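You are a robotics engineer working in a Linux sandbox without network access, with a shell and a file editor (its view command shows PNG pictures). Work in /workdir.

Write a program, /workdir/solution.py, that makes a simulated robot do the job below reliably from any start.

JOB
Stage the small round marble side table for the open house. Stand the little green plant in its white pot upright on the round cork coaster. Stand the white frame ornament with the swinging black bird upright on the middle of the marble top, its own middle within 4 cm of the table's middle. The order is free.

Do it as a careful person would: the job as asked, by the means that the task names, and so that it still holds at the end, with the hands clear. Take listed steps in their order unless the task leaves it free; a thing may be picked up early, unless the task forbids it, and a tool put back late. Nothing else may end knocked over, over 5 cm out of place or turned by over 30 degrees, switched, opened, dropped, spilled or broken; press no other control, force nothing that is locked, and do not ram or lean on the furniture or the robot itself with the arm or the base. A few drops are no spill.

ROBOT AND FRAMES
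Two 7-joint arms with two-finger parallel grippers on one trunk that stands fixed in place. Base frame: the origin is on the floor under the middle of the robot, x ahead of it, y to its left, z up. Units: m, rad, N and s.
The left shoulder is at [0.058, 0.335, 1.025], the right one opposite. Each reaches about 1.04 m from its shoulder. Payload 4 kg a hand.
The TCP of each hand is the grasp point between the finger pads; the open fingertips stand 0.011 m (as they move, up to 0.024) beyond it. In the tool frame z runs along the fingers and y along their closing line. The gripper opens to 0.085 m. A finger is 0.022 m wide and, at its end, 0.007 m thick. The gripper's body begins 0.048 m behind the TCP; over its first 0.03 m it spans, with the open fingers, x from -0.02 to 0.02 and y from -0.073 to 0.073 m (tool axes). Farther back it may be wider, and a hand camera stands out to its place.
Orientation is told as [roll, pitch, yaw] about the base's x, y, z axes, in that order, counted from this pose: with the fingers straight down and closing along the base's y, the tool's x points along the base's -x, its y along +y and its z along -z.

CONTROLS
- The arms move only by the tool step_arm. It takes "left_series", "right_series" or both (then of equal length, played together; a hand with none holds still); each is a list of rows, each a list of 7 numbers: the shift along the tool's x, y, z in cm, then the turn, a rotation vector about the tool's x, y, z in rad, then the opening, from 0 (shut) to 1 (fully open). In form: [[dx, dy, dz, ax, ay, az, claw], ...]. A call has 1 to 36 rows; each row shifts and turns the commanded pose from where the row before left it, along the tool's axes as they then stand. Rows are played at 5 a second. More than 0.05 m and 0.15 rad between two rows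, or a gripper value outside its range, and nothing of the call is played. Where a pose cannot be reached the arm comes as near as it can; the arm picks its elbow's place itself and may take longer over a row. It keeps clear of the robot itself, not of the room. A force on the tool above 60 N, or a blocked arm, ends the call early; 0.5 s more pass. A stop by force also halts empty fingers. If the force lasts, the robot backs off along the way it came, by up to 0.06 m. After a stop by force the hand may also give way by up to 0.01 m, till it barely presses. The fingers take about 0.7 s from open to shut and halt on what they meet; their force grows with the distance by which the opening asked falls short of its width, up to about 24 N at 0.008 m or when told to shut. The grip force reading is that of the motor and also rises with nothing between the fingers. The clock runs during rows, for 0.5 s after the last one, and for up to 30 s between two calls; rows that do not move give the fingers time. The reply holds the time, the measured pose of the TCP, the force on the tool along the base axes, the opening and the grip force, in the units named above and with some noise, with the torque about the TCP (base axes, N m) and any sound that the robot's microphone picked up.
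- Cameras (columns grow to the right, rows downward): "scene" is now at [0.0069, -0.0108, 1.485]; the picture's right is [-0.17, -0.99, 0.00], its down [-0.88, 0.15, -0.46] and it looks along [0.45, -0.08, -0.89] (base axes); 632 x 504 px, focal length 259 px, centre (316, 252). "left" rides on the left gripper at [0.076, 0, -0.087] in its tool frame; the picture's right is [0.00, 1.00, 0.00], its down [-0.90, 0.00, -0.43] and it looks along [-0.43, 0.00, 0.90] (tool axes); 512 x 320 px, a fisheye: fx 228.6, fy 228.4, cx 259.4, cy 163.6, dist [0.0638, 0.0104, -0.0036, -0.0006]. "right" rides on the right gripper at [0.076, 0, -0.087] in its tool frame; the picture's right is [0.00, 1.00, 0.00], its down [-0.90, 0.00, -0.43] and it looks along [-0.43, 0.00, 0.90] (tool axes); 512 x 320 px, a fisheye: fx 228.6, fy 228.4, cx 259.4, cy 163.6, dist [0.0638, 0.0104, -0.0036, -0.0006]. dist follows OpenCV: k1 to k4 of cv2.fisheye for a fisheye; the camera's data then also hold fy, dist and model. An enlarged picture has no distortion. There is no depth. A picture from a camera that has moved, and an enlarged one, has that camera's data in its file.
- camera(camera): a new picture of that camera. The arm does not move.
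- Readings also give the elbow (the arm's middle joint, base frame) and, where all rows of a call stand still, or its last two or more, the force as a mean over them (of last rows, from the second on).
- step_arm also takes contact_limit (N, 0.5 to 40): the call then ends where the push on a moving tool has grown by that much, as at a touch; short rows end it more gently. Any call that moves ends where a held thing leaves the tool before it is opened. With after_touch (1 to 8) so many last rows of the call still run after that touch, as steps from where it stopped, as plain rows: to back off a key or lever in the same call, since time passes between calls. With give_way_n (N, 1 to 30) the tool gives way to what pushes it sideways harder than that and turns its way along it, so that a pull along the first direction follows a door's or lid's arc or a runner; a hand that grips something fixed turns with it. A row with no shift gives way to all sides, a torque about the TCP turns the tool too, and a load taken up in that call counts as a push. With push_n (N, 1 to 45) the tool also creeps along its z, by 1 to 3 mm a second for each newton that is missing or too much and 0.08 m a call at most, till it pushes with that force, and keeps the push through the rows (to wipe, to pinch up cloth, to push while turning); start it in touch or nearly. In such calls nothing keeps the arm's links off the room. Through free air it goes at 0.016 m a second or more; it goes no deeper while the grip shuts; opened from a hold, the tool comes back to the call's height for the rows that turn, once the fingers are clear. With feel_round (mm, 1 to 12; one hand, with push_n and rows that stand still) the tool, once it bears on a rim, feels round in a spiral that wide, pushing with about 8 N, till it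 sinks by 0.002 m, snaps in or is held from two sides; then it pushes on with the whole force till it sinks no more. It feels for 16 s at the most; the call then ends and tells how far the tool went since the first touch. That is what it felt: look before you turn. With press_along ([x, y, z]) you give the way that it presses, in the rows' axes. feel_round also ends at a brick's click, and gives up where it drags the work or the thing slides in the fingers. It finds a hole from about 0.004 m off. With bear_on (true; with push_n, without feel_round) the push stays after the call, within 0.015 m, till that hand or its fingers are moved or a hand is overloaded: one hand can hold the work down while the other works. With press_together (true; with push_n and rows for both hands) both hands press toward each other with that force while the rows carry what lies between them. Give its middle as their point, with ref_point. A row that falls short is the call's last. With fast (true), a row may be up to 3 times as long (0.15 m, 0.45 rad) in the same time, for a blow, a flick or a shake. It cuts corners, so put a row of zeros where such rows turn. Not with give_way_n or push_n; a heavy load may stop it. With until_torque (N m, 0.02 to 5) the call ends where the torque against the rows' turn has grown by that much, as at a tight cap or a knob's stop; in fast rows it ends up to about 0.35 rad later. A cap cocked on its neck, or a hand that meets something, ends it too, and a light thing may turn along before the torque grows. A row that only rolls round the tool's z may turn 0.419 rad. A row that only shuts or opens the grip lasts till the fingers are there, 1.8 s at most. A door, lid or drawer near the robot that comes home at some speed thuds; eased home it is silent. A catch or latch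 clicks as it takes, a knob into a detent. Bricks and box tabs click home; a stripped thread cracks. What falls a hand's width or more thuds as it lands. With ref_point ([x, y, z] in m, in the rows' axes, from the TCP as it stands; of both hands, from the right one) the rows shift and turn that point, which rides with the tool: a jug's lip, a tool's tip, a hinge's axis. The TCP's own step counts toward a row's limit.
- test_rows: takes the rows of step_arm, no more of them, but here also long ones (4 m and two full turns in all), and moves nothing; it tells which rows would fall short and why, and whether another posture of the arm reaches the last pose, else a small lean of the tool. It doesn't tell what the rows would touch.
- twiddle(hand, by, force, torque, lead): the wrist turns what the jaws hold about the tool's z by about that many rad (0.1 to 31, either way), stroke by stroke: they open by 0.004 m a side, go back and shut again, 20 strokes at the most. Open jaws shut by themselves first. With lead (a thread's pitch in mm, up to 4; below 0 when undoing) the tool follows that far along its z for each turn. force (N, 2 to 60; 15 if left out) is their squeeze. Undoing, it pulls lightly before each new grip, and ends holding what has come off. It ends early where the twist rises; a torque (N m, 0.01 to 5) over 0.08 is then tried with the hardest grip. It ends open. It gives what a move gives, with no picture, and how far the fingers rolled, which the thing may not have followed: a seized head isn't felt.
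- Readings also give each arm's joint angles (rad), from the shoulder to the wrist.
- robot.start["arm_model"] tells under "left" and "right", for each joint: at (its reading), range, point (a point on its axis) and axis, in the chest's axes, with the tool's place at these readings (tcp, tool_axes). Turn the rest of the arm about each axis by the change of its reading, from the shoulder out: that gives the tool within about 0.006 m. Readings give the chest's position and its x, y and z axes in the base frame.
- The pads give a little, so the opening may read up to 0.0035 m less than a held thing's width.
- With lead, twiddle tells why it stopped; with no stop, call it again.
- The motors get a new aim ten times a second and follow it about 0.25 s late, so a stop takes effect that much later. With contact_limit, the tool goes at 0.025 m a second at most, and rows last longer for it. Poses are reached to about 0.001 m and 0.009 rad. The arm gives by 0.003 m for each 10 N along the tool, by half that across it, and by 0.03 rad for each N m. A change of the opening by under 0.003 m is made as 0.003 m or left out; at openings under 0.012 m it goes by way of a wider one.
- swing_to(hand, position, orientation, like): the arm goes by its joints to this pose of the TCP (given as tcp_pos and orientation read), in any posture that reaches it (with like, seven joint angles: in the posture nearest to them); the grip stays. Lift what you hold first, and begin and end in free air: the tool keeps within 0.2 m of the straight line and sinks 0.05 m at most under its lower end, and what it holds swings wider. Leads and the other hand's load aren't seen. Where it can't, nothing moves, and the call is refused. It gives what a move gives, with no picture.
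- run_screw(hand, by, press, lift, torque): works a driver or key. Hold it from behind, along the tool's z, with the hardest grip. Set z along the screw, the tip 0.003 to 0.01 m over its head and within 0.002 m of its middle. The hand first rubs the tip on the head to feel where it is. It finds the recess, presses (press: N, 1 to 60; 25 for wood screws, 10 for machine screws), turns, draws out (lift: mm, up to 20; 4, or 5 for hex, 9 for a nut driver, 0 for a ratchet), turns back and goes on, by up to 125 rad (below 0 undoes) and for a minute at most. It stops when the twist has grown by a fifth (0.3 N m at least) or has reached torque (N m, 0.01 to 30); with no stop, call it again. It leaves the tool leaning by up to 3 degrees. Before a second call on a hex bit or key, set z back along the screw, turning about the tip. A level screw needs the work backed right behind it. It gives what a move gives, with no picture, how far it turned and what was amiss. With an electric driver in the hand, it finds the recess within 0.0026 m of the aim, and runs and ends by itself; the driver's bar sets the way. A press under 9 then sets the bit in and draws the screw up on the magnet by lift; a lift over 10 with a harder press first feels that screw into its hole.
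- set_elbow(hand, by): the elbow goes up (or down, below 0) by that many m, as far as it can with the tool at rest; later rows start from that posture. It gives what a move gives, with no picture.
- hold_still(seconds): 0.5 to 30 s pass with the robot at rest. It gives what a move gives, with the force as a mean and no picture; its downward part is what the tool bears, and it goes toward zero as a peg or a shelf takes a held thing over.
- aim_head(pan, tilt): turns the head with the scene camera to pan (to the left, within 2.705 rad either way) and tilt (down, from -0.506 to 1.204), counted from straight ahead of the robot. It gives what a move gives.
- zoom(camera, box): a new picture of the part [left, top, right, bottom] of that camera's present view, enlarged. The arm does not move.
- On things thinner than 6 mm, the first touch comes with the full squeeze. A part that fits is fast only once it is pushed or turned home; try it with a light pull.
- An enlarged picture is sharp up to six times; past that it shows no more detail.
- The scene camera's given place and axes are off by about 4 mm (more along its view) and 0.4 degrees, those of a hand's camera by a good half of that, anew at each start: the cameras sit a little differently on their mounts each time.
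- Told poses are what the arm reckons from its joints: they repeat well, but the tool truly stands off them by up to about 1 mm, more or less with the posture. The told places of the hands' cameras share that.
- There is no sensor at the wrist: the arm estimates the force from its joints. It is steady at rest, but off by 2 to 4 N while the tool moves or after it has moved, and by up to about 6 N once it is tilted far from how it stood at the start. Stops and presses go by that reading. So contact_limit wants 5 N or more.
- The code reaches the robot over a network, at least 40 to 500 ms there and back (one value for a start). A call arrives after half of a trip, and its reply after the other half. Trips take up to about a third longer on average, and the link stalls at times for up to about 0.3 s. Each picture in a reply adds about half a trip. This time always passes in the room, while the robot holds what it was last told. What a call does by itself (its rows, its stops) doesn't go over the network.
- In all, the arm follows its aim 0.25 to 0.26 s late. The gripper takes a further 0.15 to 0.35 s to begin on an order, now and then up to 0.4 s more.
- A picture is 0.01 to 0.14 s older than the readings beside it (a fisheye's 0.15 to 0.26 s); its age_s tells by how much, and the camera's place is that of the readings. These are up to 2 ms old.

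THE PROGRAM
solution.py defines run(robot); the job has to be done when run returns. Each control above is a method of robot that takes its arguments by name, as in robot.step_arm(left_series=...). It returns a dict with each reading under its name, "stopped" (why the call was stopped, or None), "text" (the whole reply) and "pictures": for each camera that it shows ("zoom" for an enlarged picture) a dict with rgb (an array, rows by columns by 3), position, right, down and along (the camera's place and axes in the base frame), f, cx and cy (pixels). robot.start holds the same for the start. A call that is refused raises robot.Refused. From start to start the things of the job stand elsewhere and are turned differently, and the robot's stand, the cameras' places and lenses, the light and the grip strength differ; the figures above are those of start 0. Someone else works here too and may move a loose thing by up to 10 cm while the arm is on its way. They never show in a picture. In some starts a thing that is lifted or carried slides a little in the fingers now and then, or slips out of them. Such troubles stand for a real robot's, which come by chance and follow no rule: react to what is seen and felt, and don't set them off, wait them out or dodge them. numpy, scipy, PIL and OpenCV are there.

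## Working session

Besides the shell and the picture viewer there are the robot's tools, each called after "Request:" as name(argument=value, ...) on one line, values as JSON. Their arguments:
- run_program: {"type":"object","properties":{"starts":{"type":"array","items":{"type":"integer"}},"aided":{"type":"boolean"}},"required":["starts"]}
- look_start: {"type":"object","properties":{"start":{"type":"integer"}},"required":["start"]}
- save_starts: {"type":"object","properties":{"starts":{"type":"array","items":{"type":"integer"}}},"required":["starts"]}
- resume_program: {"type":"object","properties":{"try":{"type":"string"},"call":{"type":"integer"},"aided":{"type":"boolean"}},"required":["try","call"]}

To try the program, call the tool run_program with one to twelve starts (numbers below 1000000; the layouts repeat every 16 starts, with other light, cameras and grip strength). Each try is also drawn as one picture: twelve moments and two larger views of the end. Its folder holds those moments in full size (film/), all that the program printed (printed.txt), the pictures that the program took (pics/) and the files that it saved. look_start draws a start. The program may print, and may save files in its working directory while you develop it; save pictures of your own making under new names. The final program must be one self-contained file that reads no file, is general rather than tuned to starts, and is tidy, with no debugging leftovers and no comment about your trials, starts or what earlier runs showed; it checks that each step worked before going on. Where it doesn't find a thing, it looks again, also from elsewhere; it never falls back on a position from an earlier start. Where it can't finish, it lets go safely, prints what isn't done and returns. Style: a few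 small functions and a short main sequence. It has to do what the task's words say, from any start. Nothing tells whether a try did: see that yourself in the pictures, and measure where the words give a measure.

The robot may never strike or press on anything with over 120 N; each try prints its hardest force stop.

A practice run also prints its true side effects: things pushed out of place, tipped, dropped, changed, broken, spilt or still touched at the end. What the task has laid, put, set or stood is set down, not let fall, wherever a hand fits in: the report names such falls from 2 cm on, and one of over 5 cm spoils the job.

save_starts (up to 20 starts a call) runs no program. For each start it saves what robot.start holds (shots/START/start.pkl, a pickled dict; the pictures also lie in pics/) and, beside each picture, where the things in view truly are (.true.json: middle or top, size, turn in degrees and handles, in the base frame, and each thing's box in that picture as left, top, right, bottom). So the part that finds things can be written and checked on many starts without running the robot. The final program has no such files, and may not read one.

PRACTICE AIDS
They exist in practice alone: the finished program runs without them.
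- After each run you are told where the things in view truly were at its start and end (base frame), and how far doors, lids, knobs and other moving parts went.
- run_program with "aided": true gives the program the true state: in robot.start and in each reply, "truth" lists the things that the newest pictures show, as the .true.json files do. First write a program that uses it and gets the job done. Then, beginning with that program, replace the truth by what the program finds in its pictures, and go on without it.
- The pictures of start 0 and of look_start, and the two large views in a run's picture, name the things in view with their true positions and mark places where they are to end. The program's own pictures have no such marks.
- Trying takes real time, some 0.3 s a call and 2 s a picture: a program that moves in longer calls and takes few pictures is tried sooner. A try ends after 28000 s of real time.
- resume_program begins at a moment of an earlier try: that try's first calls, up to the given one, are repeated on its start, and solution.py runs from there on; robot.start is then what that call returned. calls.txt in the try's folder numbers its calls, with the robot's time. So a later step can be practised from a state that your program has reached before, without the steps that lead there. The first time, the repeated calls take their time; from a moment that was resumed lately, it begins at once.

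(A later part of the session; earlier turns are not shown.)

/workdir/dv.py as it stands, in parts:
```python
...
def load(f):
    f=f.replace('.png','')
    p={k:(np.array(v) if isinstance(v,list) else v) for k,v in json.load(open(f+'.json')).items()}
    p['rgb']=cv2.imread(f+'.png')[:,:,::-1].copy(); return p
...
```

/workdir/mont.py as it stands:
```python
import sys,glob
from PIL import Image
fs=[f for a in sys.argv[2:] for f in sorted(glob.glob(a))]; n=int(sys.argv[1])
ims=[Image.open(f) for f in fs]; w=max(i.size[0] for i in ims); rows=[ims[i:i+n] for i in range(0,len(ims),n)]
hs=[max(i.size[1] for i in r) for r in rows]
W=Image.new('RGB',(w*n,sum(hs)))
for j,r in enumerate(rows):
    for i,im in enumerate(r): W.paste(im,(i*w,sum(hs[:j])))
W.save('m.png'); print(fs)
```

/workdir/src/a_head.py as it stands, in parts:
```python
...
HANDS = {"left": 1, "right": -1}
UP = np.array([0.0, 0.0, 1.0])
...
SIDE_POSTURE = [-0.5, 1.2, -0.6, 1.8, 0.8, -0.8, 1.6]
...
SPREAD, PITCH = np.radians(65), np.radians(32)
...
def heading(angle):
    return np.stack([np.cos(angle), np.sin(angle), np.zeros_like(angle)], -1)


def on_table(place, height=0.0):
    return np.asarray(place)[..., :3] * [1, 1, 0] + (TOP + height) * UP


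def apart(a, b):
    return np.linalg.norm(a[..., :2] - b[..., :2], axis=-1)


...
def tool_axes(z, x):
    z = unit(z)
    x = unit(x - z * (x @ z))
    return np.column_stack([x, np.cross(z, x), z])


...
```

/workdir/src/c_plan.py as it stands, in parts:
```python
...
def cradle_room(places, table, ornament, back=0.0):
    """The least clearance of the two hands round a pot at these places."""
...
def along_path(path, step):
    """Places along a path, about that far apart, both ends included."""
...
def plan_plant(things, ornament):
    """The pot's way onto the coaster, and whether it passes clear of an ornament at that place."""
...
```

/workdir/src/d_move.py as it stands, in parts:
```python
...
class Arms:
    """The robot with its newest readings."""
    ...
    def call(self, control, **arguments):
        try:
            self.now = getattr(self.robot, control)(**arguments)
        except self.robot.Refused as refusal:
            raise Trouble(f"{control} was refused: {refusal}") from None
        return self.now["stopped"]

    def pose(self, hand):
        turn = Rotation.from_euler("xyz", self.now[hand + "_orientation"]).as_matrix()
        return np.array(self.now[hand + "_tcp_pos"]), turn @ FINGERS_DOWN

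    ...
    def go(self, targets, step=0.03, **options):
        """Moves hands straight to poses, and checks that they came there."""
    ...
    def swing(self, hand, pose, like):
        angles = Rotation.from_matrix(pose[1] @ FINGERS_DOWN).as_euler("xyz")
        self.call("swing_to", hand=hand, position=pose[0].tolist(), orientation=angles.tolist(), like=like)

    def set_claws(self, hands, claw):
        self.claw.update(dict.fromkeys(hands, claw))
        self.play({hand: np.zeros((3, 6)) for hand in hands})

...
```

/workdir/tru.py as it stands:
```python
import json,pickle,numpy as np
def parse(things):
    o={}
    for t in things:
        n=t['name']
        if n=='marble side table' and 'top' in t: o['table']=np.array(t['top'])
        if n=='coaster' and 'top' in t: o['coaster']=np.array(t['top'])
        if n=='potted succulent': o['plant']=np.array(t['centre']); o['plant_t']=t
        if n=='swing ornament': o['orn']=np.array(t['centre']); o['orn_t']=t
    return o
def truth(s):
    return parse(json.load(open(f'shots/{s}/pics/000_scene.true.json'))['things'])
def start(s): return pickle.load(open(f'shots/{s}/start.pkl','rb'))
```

View /workdir/m.png

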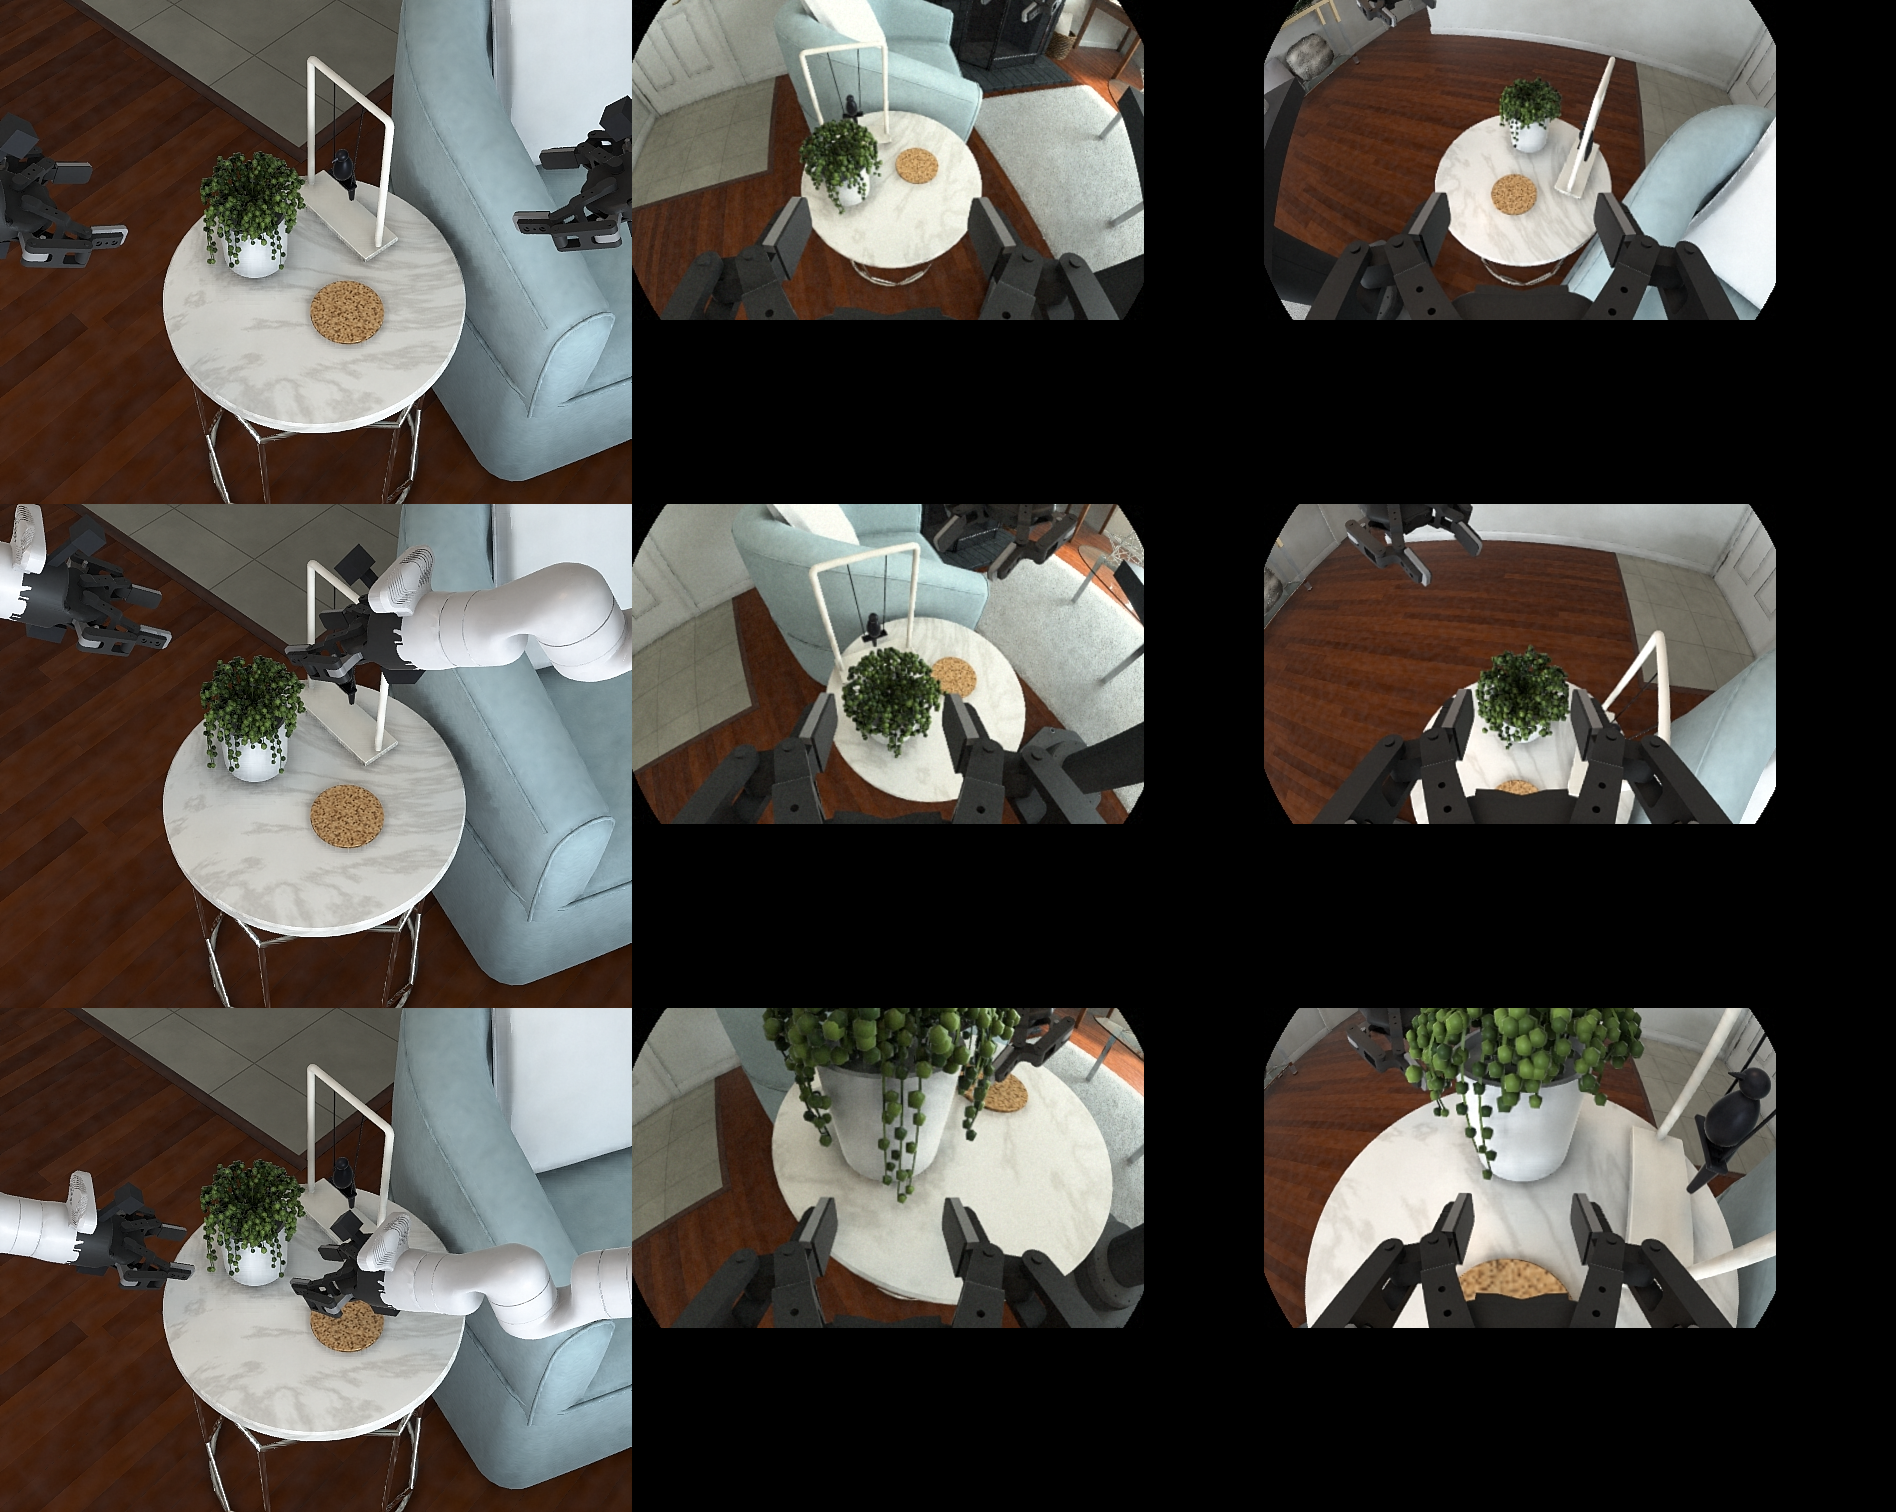

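```bash
cd /workdir; cat tplan.py; python - <<'E'
import json
t=json.load(open('shots/4/pics/000_scene.true.json'))
for x in t['things']: print(x)
E
```

```text
import solution as S, numpy as np, time
from tru import *
for s in range(16):
    t=truth(s); th=dict(table=t['table']*[1,1,0],coaster=t['coaster']*[1,1,0],plant=t['plant']*[1,1,0],ornament=np.array([*t['orn'][:2],np.radians(t['orn_t']['yaw'])]))
    t0=time.time(); p,ok=S.plan_plant(th,th['ornament']); t1=time.time()
    f=lambda p:((p-th['table'])*[1,1,57.3]).round(3).tolist()
    print(s,ok,f(p),'%.3f'%S.cradle_room(S.along_path(p,.01),th['table'],th['ornament']).min(),'%.3f'%S.plant_gap(S.along_path(p,.01),th['ornament']).min(),'%.1fs'%(t1-t0))
    th['plant']=th['coaster']; h,g,p=S.plan_ornament(th,*S.middle_goals(th))
    print('    ',h,'lean %.0f'%np.degrees(np.arccos(-g[1][2,2])),f(p),'%.3f'%S.plant_gap(th['plant'],S.along_path(p,.01)).min(),'%.1fs'%(time.time()-t1))
{'name': 'potted succulent', 'centre': [0.737, 0.05, 0.605], 'size': [0.136, 0.134, 0.15], 'yaw': 48.0, 'tilt': 0, 'foot_top_z': [0.53, 0.68], 'box': [295, 257, 335, 305]}
{'name': 'coaster', 'top': [0.636, -0.075, 0.536], 'size': [0.08, 0.08], 'yaw': -32.0}
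{'name': 'swing ornament', 'centre': [0.805, -0.081, 0.659], 'size': [0.17, 0.064, 0.257], 'yaw': -143.0, 'tilt': 0, 'foot_top_z': [0.53, 0.787], 'box': [331, 224, 370, 302]}
{'name': 'marble side table', 'top': [0.681, -0.033, 0.53], 'size': [0.29, 0.29], 'yaw': -45.0}
{'name': 'bird swing', 'centre': [0.804, -0.081, 0.634], 'moves': 'turns', 'axis': [-0.8, -0.6, 0.0], 'pivot': [0.805, -0.081, 0.78], 'now': -1.9, 'shut_open': [-70.0, 70.0], 'box': [343, 235, 359, 278]}
{'name': 'coaster', 'centre': [0.636, -0.075, 0.533], 'size': [0.1, 0.1, 0.006], 'yaw': -32.0, 'tilt': 0, 'foot_top_z': [0.53, 0.536], 'box': [333, 309, 361, 334]}
```

```bash
cd /workdir; cp solution.py sol_011.py; cat > solution.py <<'E'
def run(robot):
    r=robot.start
    for k in r:
        if k not in('pictures','truth','arm_model'): print(k, r[k])
E
echo
```

```text
(no output)
```

Request:
resume_program(try="011_start0", call=11)

```text
start 0: the program ran to its end; ended at 23 s after 0 calls; force stops 0; side effects: none; picture: runs/012_start0/film.png
truly, at the start (base frame, m): potted succulent middle [0.486, 0.114, 0.605], turned -45.0 degrees; coaster top [0.527, -0.054, 0.536], turned 35.0 degrees; swing ornament middle [0.637, 0.064, 0.659], turned 46.0 degrees; marble side table top [0.569, -0.007, 0.53], turned -45.0 degrees; bird swing middle [0.638, 0.064, 0.634], turned to -1.9 degrees (shut -70.0, open 70.0); coaster middle [0.527, -0.054, 0.533], turned 35.0 degrees; marble side table middle [0.569, -0.007, 0.265], turned -45.0 degrees
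truly, at the end (base frame, m): potted succulent middle [0.486, 0.114, 0.605], turned -45.0 degrees; coaster top [0.527, -0.054, 0.536], turned 35.0 degrees; swing ornament middle [0.637, 0.064, 0.659], turned 46.0 degrees; marble side table top [0.569, -0.007, 0.53], turned -45.0 degrees; bird swing middle [0.638, 0.064, 0.634], turned to -1.9 degrees (shut -70.0, open 70.0); coaster middle [0.527, -0.054, 0.533], turned 35.0 degrees; marble side table middle [0.569, -0.007, 0.265], turned -45.0 degrees
truly, parts that move: bird swing turns from -70 (shut) to 70 (open) degrees: -1.9 at the start, -1.9 to -1.9 on the way, -1.9 at the end
stopped None
text time_s: 23.1
left_tcp_pos: [0.4567, 0.2137, 0.8462]
left_orientation: [-0.004, 1.04, 1.914]
left_contact_force: [2.5, -2.3, -1.8]
left_wrist_torque: [-0.29, -0.38, 0.18]
left_gripper_width: 0.0593
left_grasp_force: 0.0
left_joint angles: [-1.169, 1.349, -1.216, 2.211, 0.621, 0.222, 1.079]
left_elbow: [0.211, 0.7101, 1.123]
right_tcp_pos: [0.4365, -0.0967, 0.8466]
right_orientation: [-0.009, 1.038, -2.145]
right_contact_force: [0.4, -0.7, 1.3]
right_wrist_torque: [0.01, 0.56, 0.27]
right_gripper_width: 0.0593
right_grasp_force: 0.0
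right_joint angles: [-0.773, 1.663, -1.466, 2.531, -0.581, -0.901, 2.077]
right_elbow: [0.353, -0.6309, 0.992]
right hand out of reach, approached as far as the arm can: row 5 (row 5: joint 4 at its end (1 is at the shoulder); short by 0.01 m and 0.017 rad)
left joints allow a turn about the tool's z of: [2.618, -5.934]
right joints allow a turn about the tool's z of: [5.585, -2.269]
chest position: [0.0, -0.0, 1.0249]
chest axes: [[1.0, 0.0001, 0.0], [-0.0001, 1.0, 0.0], [0.0, 0.0, 1.0]]
head pan, tilt: [-0.014, 1.009]
time_s 23.1
left_tcp_pos [0.4567, 0.2137, 0.8462]
left_orientation [-0.004, 1.04, 1.914]
left_contact_force [2.5, -2.3, -1.8]
left_wrist_torque [-0.29, -0.38, 0.18]
left_gripper_width 0.0593
left_grasp_force 0.0
left_joint angles [-1.169, 1.349, -1.216, 2.211, 0.621, 0.222, 1.079]
left_elbow [0.211, 0.7101, 1.123]
right_tcp_pos [0.4365, -0.0967, 0.8466]
right_orientation [-0.009, 1.038, -2.145]
right_contact_force [0.4, -0.7, 1.3]
right_wrist_torque [0.01, 0.56, 0.27]
right_gripper_width 0.0593
right_grasp_force 0.0
right_joint angles [-0.773, 1.663, -1.466, 2.531, -0.581, -0.901, 2.077]
right_elbow [0.353, -0.6309, 0.992]
right hand out of reach, approached as far as the arm can row 5 (row 5: joint 4 at its end (1 is at the shoulder); short by 0.01 m and 0.017 rad)
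left joints allow a turn about the tool's z of [2.618, -5.934]
right joints allow a turn about the tool's z of [5.585, -2.269]
chest position [0.0, -0.0, 1.0249]
chest axes [[1.0, 0.0001, 0.0], [-0.0001, 1.0, 0.0], [0.0, 0.0, 1.0]]
head pan, tilt [-0.014, 1.009]
```

```bash
cd /workdir; cat > tspread.py <<'E'
import sol_011 as S, numpy as np, time
from tru import *
for s in range(16):
    t=truth(s); th=dict(table=t['table']*[1,1,0],coaster=t['coaster']*[1,1,0],plant=t['plant']*[1,1,0],ornament=np.array([*t['orn'][:2],np.radians(t['orn_t']['yaw'])]))
    out=[]
    for sp in (65,72,80,88):
        S.SPREAD=np.radians(sp)
        p,ok=S.plan_plant(th,th['ornament']); p2,ok2=S.plan_plant(th,th['table']+[9,0,0])
        out.append('%d:%s%s %4.0f %4.0f %.3f'%(sp,'Y' if ok else '-','y' if ok2 else '-',np.degrees(p[0,2]),np.degrees(p[2,2]),S.cradle_room(S.along_path(p,.01),th['table'],th['ornament']).min()))
    print(s,th['table'][:2],th['plant'][:2],t['plant_t']['yaw'],' | '.join(out))
E
python tspread.py
```

```text
0 [ 0.569 -0.007] [0.486 0.114] -45.0 65:Yy  -12   -5 0.011 | 72:Yy   -5    2 0.011 | 80:Yy   -5    2 0.003 | 88:-y  -12    2 -0.007
1 [0.564 0.013] [0.481 0.133] -45.0 65:Yy   -5   -5 0.080 | 72:Yy  -12  -12 0.080 | 80:Yy  -12  -12 0.080 | 88:Yy  -12  -12 0.066
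2 [0.532 0.045] [0.475 0.116] 36.0 65:Yy   -5   -5 0.056 | 72:Yy  -12  -12 0.056 | 80:Yy  -12  -12 0.048 | 88:Yy  -12  -26 0.054
3 [0.754 0.172] [0.718 0.231] 155.0 65:Yy  -12  -12 0.043 | 72:Yy   -5  -19 0.043 | 80:Yy    2  -12 0.008 | 88:--    2  -12 -0.030
4 [ 0.681 -0.033] [0.737 0.05 ] 48.0 65:Yy  -12  -12 0.027 | 72:Yy  -12  -12 0.018 | 80:-y  -12  -19 -0.018 | 88:--   -5  -12 -0.030
5 [0.654 0.142] [0.665 0.242] 128.0 65:Yy  -12  -12 0.053 | 72:Yy  -12  -12 0.038 | 80:Yy   -5  -12 0.011 | 88:-y   -5  -12 0.002
6 [0.678 0.166] [0.645 0.265] -144.0 65:Yy  -12  -26 0.022 | 72:-y  -12  -26 0.014 | 80:--   -5  -26 -0.008 | 88:--    2  -19 -0.011
7 [0.605 0.043] [0.597 0.111] -16.0 65:Yy  -12  -19 0.044 | 72:Yy  -12  -26 0.044 | 80:Yy  -12  -33 0.043 | 88:Yy  -12  -26 0.024
8 [ 0.53  -0.009] [0.447 0.111] -45.0 65:Yy  -12  -19 0.019 | 72:Yy  -12  -19 0.008 | 80:-y  -12  -19 -0.005 | 88:-y  -12  -19 -0.018
9 [0.579 0.069] [0.501 0.158] 44.0 65:Yy  -12  -12 0.041 | 72:Yy  -12  -19 0.030 | 80:Yy  -12  -19 0.016 | 88:Yy  -12  -12 0.014
10 [ 0.546 -0.082] [0.463 0.038] -45.0 65:Yy  -12   -5 0.043 | 72:Yy  -12   -5 0.043 | 80:Yy  -12   -5 0.027 | 88:Yy  -19   -5 0.013
11 [0.613 0.105] [0.562 0.202] 73.0 65:Yy  -12  -12 0.069 | 72:Yy  -12  -12 0.055 | 80:Yy  -12  -12 0.040 | 88:Yy  -12  -12 0.028
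12 [ 0.542 -0.016] [0.459 0.104] -45.0 65:Yy  -12  -19 0.014 | 72:Yy  -12  -19 0.006 | 80:-y   -5  -12 -0.006 | 88:--  -12  -12 -0.013
13 [ 0.753 -0.034] [0.704 0.062] -172.0 65:Yy  -12  -12 0.044 | 72:Yy  -12  -12 0.030 | 80:Yy   -5  -12 0.008 | 88:-y   -5  -12 -0.024
14 [0.495 0.026] [0.534 0.093] 42.0 65:Yy  -12  -12 0.013 | 72:Yy  -12  -19 0.013 | 80:Yy  -12  -26 0.012 | 88:Yy  -12  -33 0.011
15 [0.585 0.002] [0.591 0.044] -149.0 65:Yy  -12  -12 0.041 | 72:Yy  -19  -12 0.041 | 80:Yy  -26  -26 0.039 | 88:Yy  -19  -33 0.013
```

```bash
cd /workdir; python mont.py 3 'runs/011_start4/pics/02[78]_*.png' 'runs/011_start4/pics/031_*.png' 'runs/011_start4/pics/03[89]_*.png' 'runs/011_start4/pics/037_*.png' 
```

```text
['runs/011_start4/pics/027_left.png', 'runs/011_start4/pics/028_right.png', 'runs/011_start4/pics/031_zoom.png', 'runs/011_start4/pics/038_left.png', 'runs/011_start4/pics/039_right.png', 'runs/011_start4/pics/037_zoom.png']
```

View /workdir/m.png

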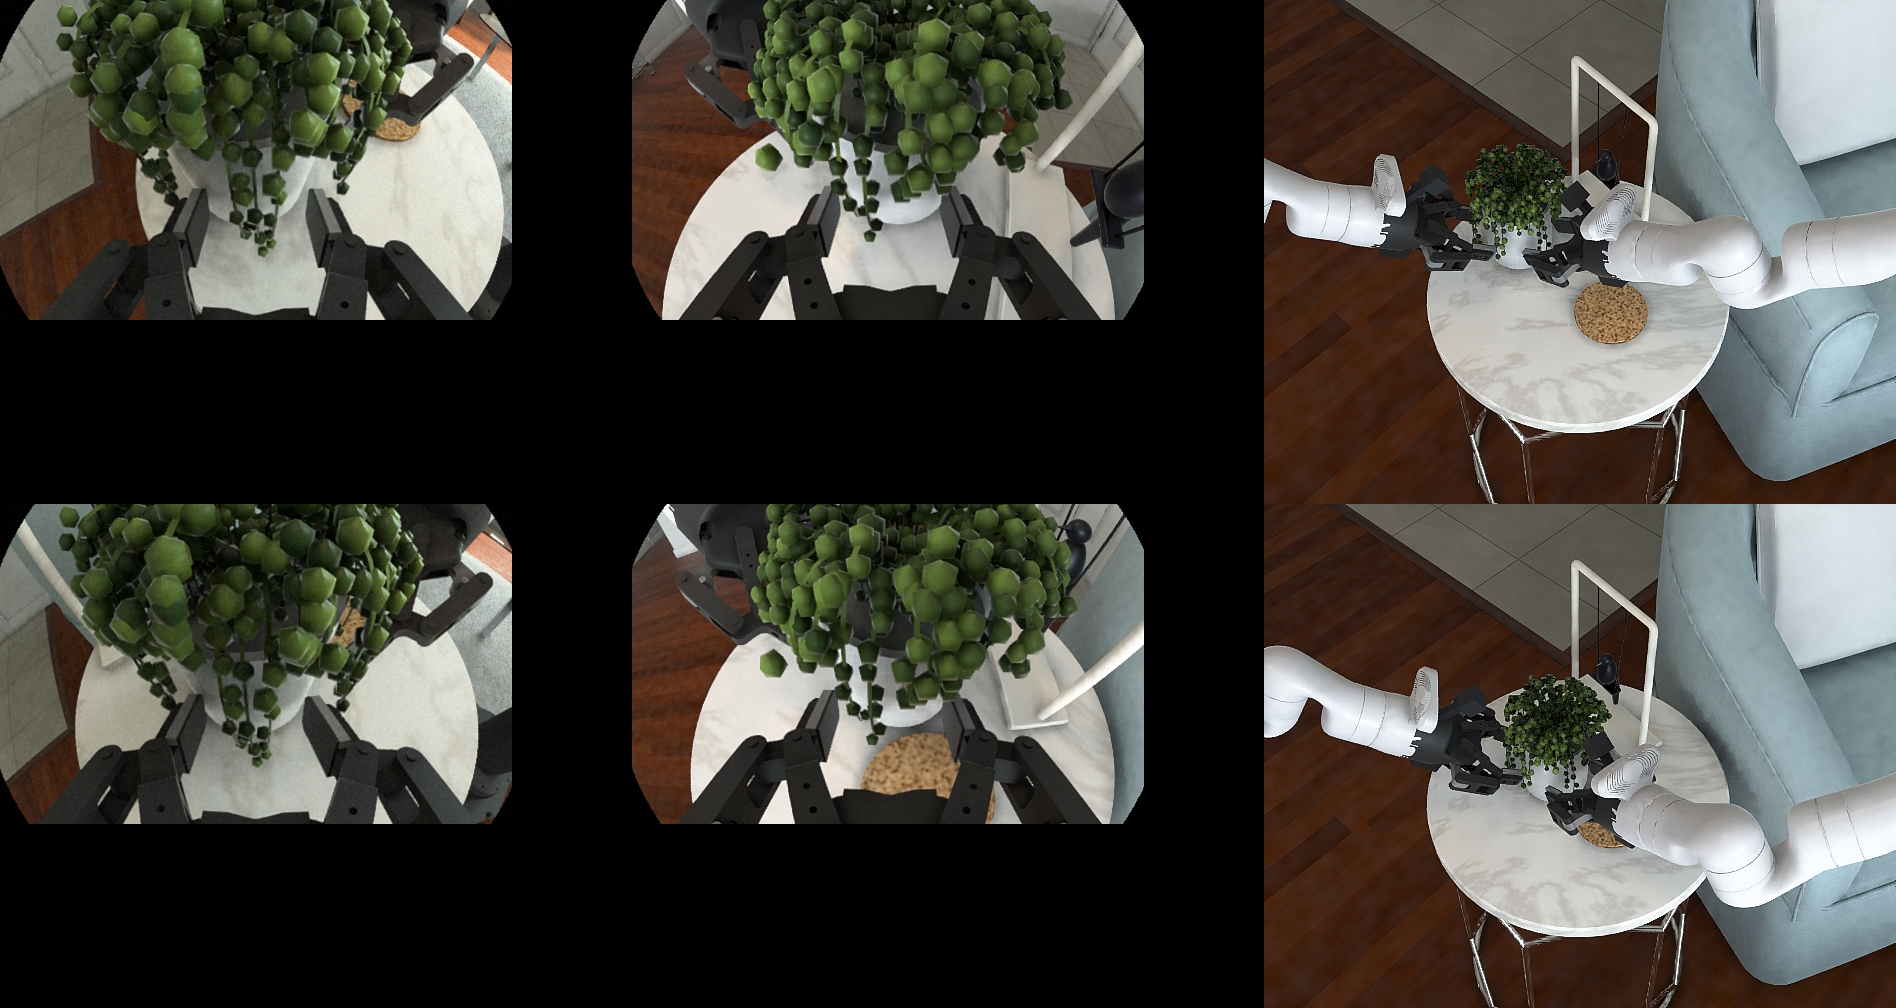

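```bash
cd /workdir/src; cat > e_probe.py <<'E'

import pickle
LAST={}
def truth(arms):
    t=arms.now.get('truth') or []
    for x in (t['things'] if isinstance(t,dict) else t):
        n=x['name']
        if n=='marble side table': LAST['table']=np.array([*(x.get('top') or x['centre'])[:2],0])
        if n=='potted succulent':
            a=np.radians(x['yaw']); LAST['plant']=np.array([*x['centre'][:2],0])+.002*heading(a)-.0043*heading(a+np.pi/2); LAST['pt']=x
        if n=='swing ornament': LAST['ornament']=np.array([*x['centre'][:2],np.radians(x['yaw'])]); LAST['ot']=x
    return dict(LAST)
def lookout(hand,table):
    way=heading(-HANDS[hand]*np.radians(78))
    return on_table(table,.33)-.25*way, tool_axes(way*np.cos(.5)-UP*np.sin(.5),UP)
def side(place,ang,r,h,pitch=PITCH):
    way=heading(np.radians(ang)); return on_table(place,h)-r*way, tool_axes(way*np.cos(pitch)-UP*np.sin(pitch),UP)
def run(robot):
    arms=Arms(robot); t=truth(arms); out=[]
    try:
        arms.go({h:(arms.pose(h)[0]*[1,1,0]+.97*UP,arms.pose(h)[1]) for h in HANDS})
        for h in HANDS:
            p,a=lookout(h,t['table']); arms.swing(h,(p+.09*UP,a),SIDE_POSTURE)
        arms.go({h:lookout(h,t['table']) for h in HANDS})
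        arms.call('aim_head',pan=float(np.arctan2(t['table'][1],t['table'][0])),tilt=float(np.arctan2(.9,t['table'][0])))
        robot.camera(camera='scene')
        arms.set_claws(HANDS,0.); t=truth(arms)
        first=True
        for al,ar in [(-100,80),(-82,62),(-64,46)]:
            A=dict(left=al,right=ar)
            if first: arms.go({h:side(t['plant'],A[h],.11,.3,.87) for h in HANDS}); first=False; t=truth(arms)
            for z in (.028,.045,.064,.08):
                arms.go({h:side(t['plant'],A[h],.11,z) for h in HANDS},step=.02)
                for h in HANDS:
                    t=truth(arms); p0=t['plant']
                    arms.go({h:side(p0,A[h],.10,z)}); arms.go({h:side(p0,A[h],.047+.026-.004,z)},step=.008)
                    t=truth(arms); p,a=arms.pose(h); tip=p+.024*a[:,2]+.011*a[:,0]; d=tip-on_table(t['plant'])
                    az=(np.degrees(np.arctan2(d[1],d[0]))-t['pt']['yaw']+180)%360-180
                    out.append((z,az,np.hypot(*d[:2]),apart(t['plant'],p0),t['pt']['tilt'])); print('P %.3f %5.0f %.4f moved %.4f tilt %d'%out[-1])
                    arms.go({h:side(p0,A[h],.11,z)})
                t=truth(arms)
    except Trouble as e:
        print('TROUBLE',e,arms.now['text'][-600:])
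    pickle.dump(out,open('probe.pkl','wb'))
E
cat a_head.py c_plan.py d_move.py e_probe.py > ../solution.py
```

```text
(no output)
```

Request:
run_program(starts=[2,7,11,15,5,14], aided=true)

```text
start 2: the program ran to its end; ended at 114 s after 92 calls; force stops 0; side effects: none; picture: runs/013_start2/film.png
truly, at the start (base frame, m): potted succulent middle [0.475, 0.116, 0.605], turned 36.0 degrees; coaster top [0.416, -0.049, 0.536], turned -76.0 degrees; swing ornament middle [0.618, -0.075, 0.659], turned -149.0 degrees; marble side table top [0.532, 0.045, 0.53], turned -45.0 degrees; bird swing middle [0.617, -0.074, 0.634], turned to -1.9 degrees (shut -70.0, open 70.0); coaster middle [0.416, -0.049, 0.533], turned -76.0 degrees; marble side table middle [0.532, 0.045, 0.265], turned -45.0 degrees
truly, at the end (base frame, m): potted succulent middle [0.537, -0.036, 0.605], turned 43.0 degrees; coaster top [0.417, -0.051, 0.536], turned -76.0 degrees; swing ornament middle [0.621, -0.078, 0.659], turned -146.0 degrees; marble side table top [0.532, 0.045, 0.53], turned -45.0 degrees; coaster middle [0.417, -0.051, 0.533], turned -76.0 degrees; marble side table middle [0.532, 0.045, 0.265], turned -45.0 degrees; bird swing middle [0.62, -0.079, 0.634], turned to -1.3 degrees (shut -70.0, open 70.0)
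truly, parts that move: bird swing turns from -70 (shut) to 70 (open) degrees: -1.9 at the start, -1.9 to -0.9 on the way, -1.3 at the end
P 0.028    41 0.0552 moved 0.0127 tilt 0
P 0.028  -139 0.0452 moved 0.0010 tilt 0
P 0.045    35 0.0458 moved 0.0033 tilt 0
P 0.045  -145 0.0463 moved 0.0032 tilt 0
P 0.064    35 0.0461 moved 0.0023 tilt 0
P 0.064  -144 0.0463 moved 0.0032 tilt 0
P 0.080    35 0.0463 moved 0.0031 tilt 0
P 0.080  -144 0.0464 moved 0.0040 tilt 0
P 0.028    51 0.0643 moved 0.0221 tilt 0
P 0.028  -165 0.0456 moved 0.0022 tilt 0
P 0.045    50 0.0639 moved 0.0201 tilt 0
P 0.045  -164 0.0458 moved 0.0032 tilt 0
P 0.064    50 0.0637 moved 0.0203 tilt 0
P 0.064  -167 0.0465 moved 0.0041 tilt 0
P 0.080    49 0.0634 moved 0.0213 tilt 0
P 0.080  -169 0.0464 moved 0.0036 tilt 0
P 0.028    67 0.0672 moved 0.0248 tilt 0
P 0.028   178 0.0454 moved 0.0022 tilt 0
P 0.045    67 0.0666 moved 0.0242 tilt 0
P 0.045  -179 0.0459 moved 0.0030 tilt 0
P 0.064    69 0.0656 moved 0.0224 tilt 0
P 0.064  -178 0.0465 moved 0.0043 tilt 0
P 0.080    72 0.0647 moved 0.0211 tilt 0
P 0.080  -177 0.0468 moved 0.0042 tilt 0

start 7: the program ran to its end; ended at 113 s after 92 calls; force stops 0; side effects: none; picture: runs/013_start7/film.png
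truly, at the start (base frame, m): potted succulent middle [0.597, 0.111, 0.605], turned -16.0 degrees; coaster top [0.523, -0.072, 0.536], turned -17.0 degrees; swing ornament middle [0.728, -0.014, 0.659], turned -127.0 degrees; marble side table top [0.605, 0.043, 0.53], turned -45.0 degrees; coaster middle [0.523, -0.072, 0.533], turned -17.0 degrees; bird swing middle [0.727, -0.014, 0.634], turned to -1.9 degrees (shut -70.0, open 70.0)
truly, at the end (base frame, m): potted succulent middle [0.62, 0.04, 0.605], turned -13.0 degrees; coaster top [0.527, -0.068, 0.536], turned -16.0 degrees; swing ornament middle [0.728, -0.014, 0.659], turned -127.0 degrees; coaster middle [0.527, -0.068, 0.533], turned -16.0 degrees; marble side table middle [0.605, 0.043, 0.265], turned -45.0 degrees; bird swing middle [0.727, -0.014, 0.634], turned to -1.9 degrees (shut -70.0, open 70.0)
truly, parts that move: bird swing turns from -70 (shut) to 70 (open) degrees: -1.9 at the start, -1.9 to -1.9 on the way, -1.9 at the end
P 0.028    97 0.0452 moved 0.0020 tilt 0
P 0.028   -83 0.0446 moved 0.0010 tilt 0
P 0.045    96 0.0455 moved 0.0032 tilt 0
P 0.045   -84 0.0452 moved 0.0022 tilt 0
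P 0.064    95 0.0625 moved 0.0200 tilt 0
P 0.064   -83 0.0464 moved 0.0030 tilt 0
P 0.080    90 0.0473 moved 0.0043 tilt 0
P 0.080   -88 0.0469 moved 0.0050 tilt 0
P 0.028   107 0.0458 moved 0.0030 tilt 0
P 0.028  -109 0.0451 moved 0.0028 tilt 0
P 0.045   109 0.0465 moved 0.0032 tilt 0
P 0.045  -108 0.0455 moved 0.0010 tilt 0
P 0.064   107 0.0704 moved 0.0272 tilt 0
P 0.064  -108 0.0467 moved 0.0042 tilt 0
P 0.080   108 0.0701 moved 0.0272 tilt 0
P 0.080  -107 0.0463 moved 0.0032 tilt 0
P 0.028   126 0.0453 moved 0.0015 tilt 0
P 0.028  -124 0.0454 moved 0.0022 tilt 0
P 0.045   125 0.0469 moved 0.0036 tilt 0
P 0.045  -124 0.0458 moved 0.0031 tilt 0
P 0.064   129 0.0465 moved 0.0035 tilt 0
P 0.064  -119 0.0458 moved 0.0031 tilt 0
P 0.080   129 0.0470 moved 0.0036 tilt 0
P 0.080  -120 0.0468 moved 0.0042 tilt 0

start 11: the program ran to its end; ended at 148 s after 92 calls; force stops 0; side effects: none; picture: runs/013_start11/film.png
truly, at the start (base frame, m): potted succulent middle [0.562, 0.202, 0.605], turned 73.0 degrees; coaster top [0.479, 0.045, 0.536], turned -45.0 degrees; swing ornament middle [0.653, 0.02, 0.659], turned -138.0 degrees; marble side table top [0.613, 0.105, 0.53], turned -45.0 degrees; bird swing middle [0.652, 0.02, 0.634], turned to -1.9 degrees (shut -70.0, open 70.0); coaster middle [0.479, 0.045, 0.533], turned -45.0 degrees; marble side table middle [0.613, 0.105, 0.265], turned -45.0 degrees
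truly, at the end (base frame, m): potted succulent middle [0.661, 0.171, 0.605], turned 70.0 degrees; coaster top [0.479, 0.045, 0.536], turned -45.0 degrees; swing ornament middle [0.653, 0.02, 0.659], turned -138.0 degrees; marble side table top [0.613, 0.105, 0.53], turned -45.0 degrees; bird swing middle [0.652, 0.02, 0.634], turned to -1.9 degrees (shut -70.0, open 70.0); coaster middle [0.479, 0.045, 0.533], turned -45.0 degrees; marble side table middle [0.613, 0.105, 0.265], turned -45.0 degrees
truly, parts that move: bird swing turns from -70 (shut) to 70 (open) degrees: -1.9 at the start, -1.9 to -1.9 on the way, -1.9 at the end
P 0.028     8 0.0446 moved 0.0023 tilt 0
P 0.028  -172 0.0450 moved 0.0022 tilt 0
P 0.045    11 0.0464 moved 0.0032 tilt 0
P 0.045  -169 0.0458 moved 0.0030 tilt 0
P 0.064     8 0.0613 moved 0.0181 tilt 0
P 0.064  -172 0.0465 moved 0.0022 tilt 0
P 0.080     8 0.0615 moved 0.0182 tilt 0
P 0.080  -172 0.0471 moved 0.0040 tilt 0
P 0.028    25 0.0451 moved 0.0020 tilt 0
P 0.028   171 0.0450 moved 0.0022 tilt 0
P 0.045    27 0.0453 moved 0.0022 tilt 0
P 0.045   170 0.0638 moved 0.0205 tilt 0
P 0.064    33 0.0464 moved 0.0039 tilt 0
P 0.064  -179 0.0473 moved 0.0047 tilt 0
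P 0.080    36 0.0466 moved 0.0032 tilt 0
P 0.080  -180 0.0476 moved 0.0044 tilt 0
P 0.028    51 0.0640 moved 0.0213 tilt 0
P 0.028   162 0.0464 moved 0.0035 tilt 0
P 0.045    51 0.0643 moved 0.0219 tilt 0
P 0.045   162 0.0650 moved 0.0227 tilt 1
P 0.064    51 0.0643 moved 0.0215 tilt 0
P 0.064   160 0.0684 moved 0.0257 tilt 0
P 0.080    48 0.0640 moved 0.0214 tilt 0
P 0.080   158 0.0674 moved 0.0241 tilt 0

start 15: the program ran to its end; ended at 115 s after 92 calls; force stops 0; side effects: none; picture: runs/013_start15/film.png
truly, at the start (base frame, m): potted succulent middle [0.591, 0.044, 0.605], turned -149.0 degrees; coaster top [0.48, -0.107, 0.536], turned 118.0 degrees; swing ornament middle [0.684, -0.065, 0.659], turned 45.0 degrees; marble side table top [0.585, 0.002, 0.53], turned -45.0 degrees; bird swing middle [0.685, -0.066, 0.634], turned to -1.9 degrees (shut -70.0, open 70.0); coaster middle [0.48, -0.107, 0.533], turned 118.0 degrees; marble side table middle [0.585, 0.002, 0.265], turned -45.0 degrees
truly, at the end (base frame, m): potted succulent middle [0.65, 0.126, 0.605], turned -146.0 degrees; coaster top [0.48, -0.107, 0.536], turned 118.0 degrees; swing ornament middle [0.684, -0.065, 0.659], turned 45.0 degrees; marble side table middle [0.585, 0.002, 0.265], turned -45.0 degrees; bird swing middle [0.685, -0.066, 0.634], turned to -1.9 degrees (shut -70.0, open 70.0); coaster middle [0.48, -0.107, 0.533], turned 118.0 degrees
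truly, parts that move: bird swing turns from -70 (shut) to 70 (open) degrees: -1.9 at the start, -1.9 to -1.9 on the way, -1.9 at the end
P 0.028  -131 0.0447 moved 0.0020 tilt 0
P 0.028    48 0.0633 moved 0.0201 tilt 0
P 0.045  -135 0.0452 moved 0.0014 tilt 0
P 0.045    41 0.0555 moved 0.0122 tilt 0
P 0.064  -137 0.0459 moved 0.0019 tilt 0
P 0.064    40 0.0544 moved 0.0118 tilt 0
P 0.080  -140 0.0463 moved 0.0020 tilt 0
P 0.080    35 0.0468 moved 0.0034 tilt 0
P 0.028  -125 0.0455 moved 0.0010 tilt 0
P 0.028    19 0.0451 moved 0.0022 tilt 0
P 0.045  -124 0.0454 moved 0.0022 tilt 0
P 0.045    19 0.0461 moved 0.0032 tilt 0
P 0.064  -123 0.0462 moved 0.0031 tilt 0
P 0.064    22 0.0617 moved 0.0185 tilt 0
P 0.080  -122 0.0465 moved 0.0032 tilt 0
P 0.080    30 0.0524 moved 0.0100 tilt 0
P 0.028  -100 0.0451 moved 0.0020 tilt 0
P 0.028    12 0.0450 moved 0.0014 tilt 0
P 0.045   -97 0.0456 moved 0.0036 tilt 0
P 0.045    13 0.0459 moved 0.0022 tilt 0
P 0.064   -99 0.0463 moved 0.0032 tilt 0
P 0.064    13 0.0632 moved 0.0198 tilt 0
P 0.080   -98 0.0461 moved 0.0014 tilt 0
P 0.080    13 0.0634 moved 0.0206 tilt 0

start 5: the program ran to its end; ended at 30 s after 9 calls; force stops 0; side effects: none; picture: runs/013_start5/film.png
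truly, at the start (base frame, m): potted succulent middle [0.665, 0.242, 0.605], turned 128.0 degrees; coaster top [0.567, 0.102, 0.536], turned 68.0 degrees; swing ornament middle [0.782, 0.143, 0.659], turned 41.0 degrees; marble side table top [0.654, 0.142, 0.53], turned -45.0 degrees; coaster middle [0.567, 0.102, 0.533], turned 68.0 degrees; bird swing middle [0.783, 0.142, 0.634], turned to -1.9 degrees (shut -70.0, open 70.0); marble side table middle [0.654, 0.142, 0.265], turned -45.0 degrees
truly, at the end (base frame, m): potted succulent middle [0.665, 0.242, 0.605], turned 128.0 degrees; coaster top [0.567, 0.102, 0.536], turned 68.0 degrees; swing ornament middle [0.782, 0.143, 0.659], turned 41.0 degrees; marble side table top [0.654, 0.142, 0.53], turned -45.0 degrees; bird swing middle [0.783, 0.142, 0.634], turned to -1.9 degrees (shut -70.0, open 70.0); coaster middle [0.567, 0.102, 0.533], turned 68.0 degrees; marble side table middle [0.654, 0.142, 0.265], turned -45.0 degrees
truly, parts that move: bird swing turns from -70 (shut) to 70 (open) degrees: -1.9 at the start, -1.9 to -1.9 on the way, -1.9 at the end
TROUBLE the left hand did not reach its place (out of reach) m and 0.035 rad)
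right_tcp_pos: [0.6482, 0.1366, 0.6362]
right_orientation: [0.007, 0.92, -1.738]
right_contact_force: [-0.5, -0.8, -2.1]
right_wrist_torque: [0.42, -0.29, 0.02]
right_gripper_width: 0.0
right_grasp_force: 25.1
right_joint angles: [-0.005, 1.662, -0.962, 1.114, 0.134, 0.267, 1.422]
right_elbow: [0.4791, -0.34, 0.9921]
left joints allow a turn about the tool's z of: [0.873, -5.061]
right joints allow a turn about the tool's z of: [5.411, -2.269]
chest position: [0.0001, 0.0001, 1.0249]
chest axes: [[1.0, 0.0, 0.0], [0.0, 1.0, 0.0], [0.0, 0.0, 1.0]]
head pan, tilt: [0.215, 0.941]

start 14: the program ran to its end; ended at 117 s after 92 calls; force stops 0; side effects: swing ornament on the floor; picture: runs/013_start14/film.png
truly, at the start (base frame, m): potted succulent middle [0.534, 0.093, 0.605], turned 42.0 degrees; coaster top [0.425, -0.118, 0.536], turned -43.0 degrees; swing ornament middle [0.632, -0.078, 0.659], turned 48.0 degrees; marble side table top [0.495, 0.026, 0.53], turned -45.0 degrees; bird swing middle [0.633, -0.078, 0.634], turned to -1.9 degrees (shut -70.0, open 70.0); coaster middle [0.425, -0.118, 0.533], turned -43.0 degrees; marble side table middle [0.495, 0.026, 0.265], turned -45.0 degrees
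truly, at the end (base frame, m): potted succulent middle [0.598, -0.05, 0.605], turned 41.0 degrees; coaster top [0.424, -0.117, 0.536], turned -43.0 degrees; swing ornament middle [0.54, -0.116, 0.153], turned -44.0 degrees; marble side table top [0.495, 0.026, 0.53], turned -45.0 degrees; coaster middle [0.424, -0.117, 0.533], turned -43.0 degrees; marble side table middle [0.495, 0.026, 0.265], turned -45.0 degrees
truly, parts that move: bird swing turns from -70 (shut) to 70 (open) degrees: -1.9 at the start, -4.7 to -1.5 on the way, -4.7 at the end
P 0.028    36 0.0455 moved 0.0030 tilt 0
P 0.028  -144 0.0455 moved 0.0021 tilt 0
P 0.045    36 0.0455 moved 0.0021 tilt 0
P 0.045  -143 0.0462 moved 0.0031 tilt 0
P 0.064    36 0.0461 moved 0.0030 tilt 0
P 0.064  -146 0.0468 moved 0.0032 tilt 0
P 0.080    32 0.0467 moved 0.0044 tilt 0
P 0.080  -147 0.0471 moved 0.0041 tilt 0
P 0.028    51 0.0637 moved 0.0212 tilt 0
P 0.028  -165 0.0456 moved 0.0023 tilt 0
P 0.045    49 0.0638 moved 0.0211 tilt 0
P 0.045  -168 0.0461 moved 0.0036 tilt 0
P 0.064    49 0.0642 moved 0.0214 tilt 0
P 0.064  -166 0.0464 moved 0.0032 tilt 0
P 0.080    50 0.0642 moved 0.0214 tilt 0
P 0.080  -165 0.0470 moved 0.0041 tilt 0
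P 0.028    68 0.0668 moved 0.0237 tilt 0
P 0.028   178 0.0456 moved 0.0028 tilt 0
P 0.045    68 0.0666 moved 0.0233 tilt 0
P 0.045  -179 0.0457 moved 0.0030 tilt 0
P 0.064    70 0.0659 moved 0.0219 tilt 0
P 0.064  -178 0.0472 moved 0.0035 tilt 0
P 0.080    72 0.0657 moved 0.0220 tilt 0
P 0.080  -174 0.0472 moved 0.0048 tilt 0
```

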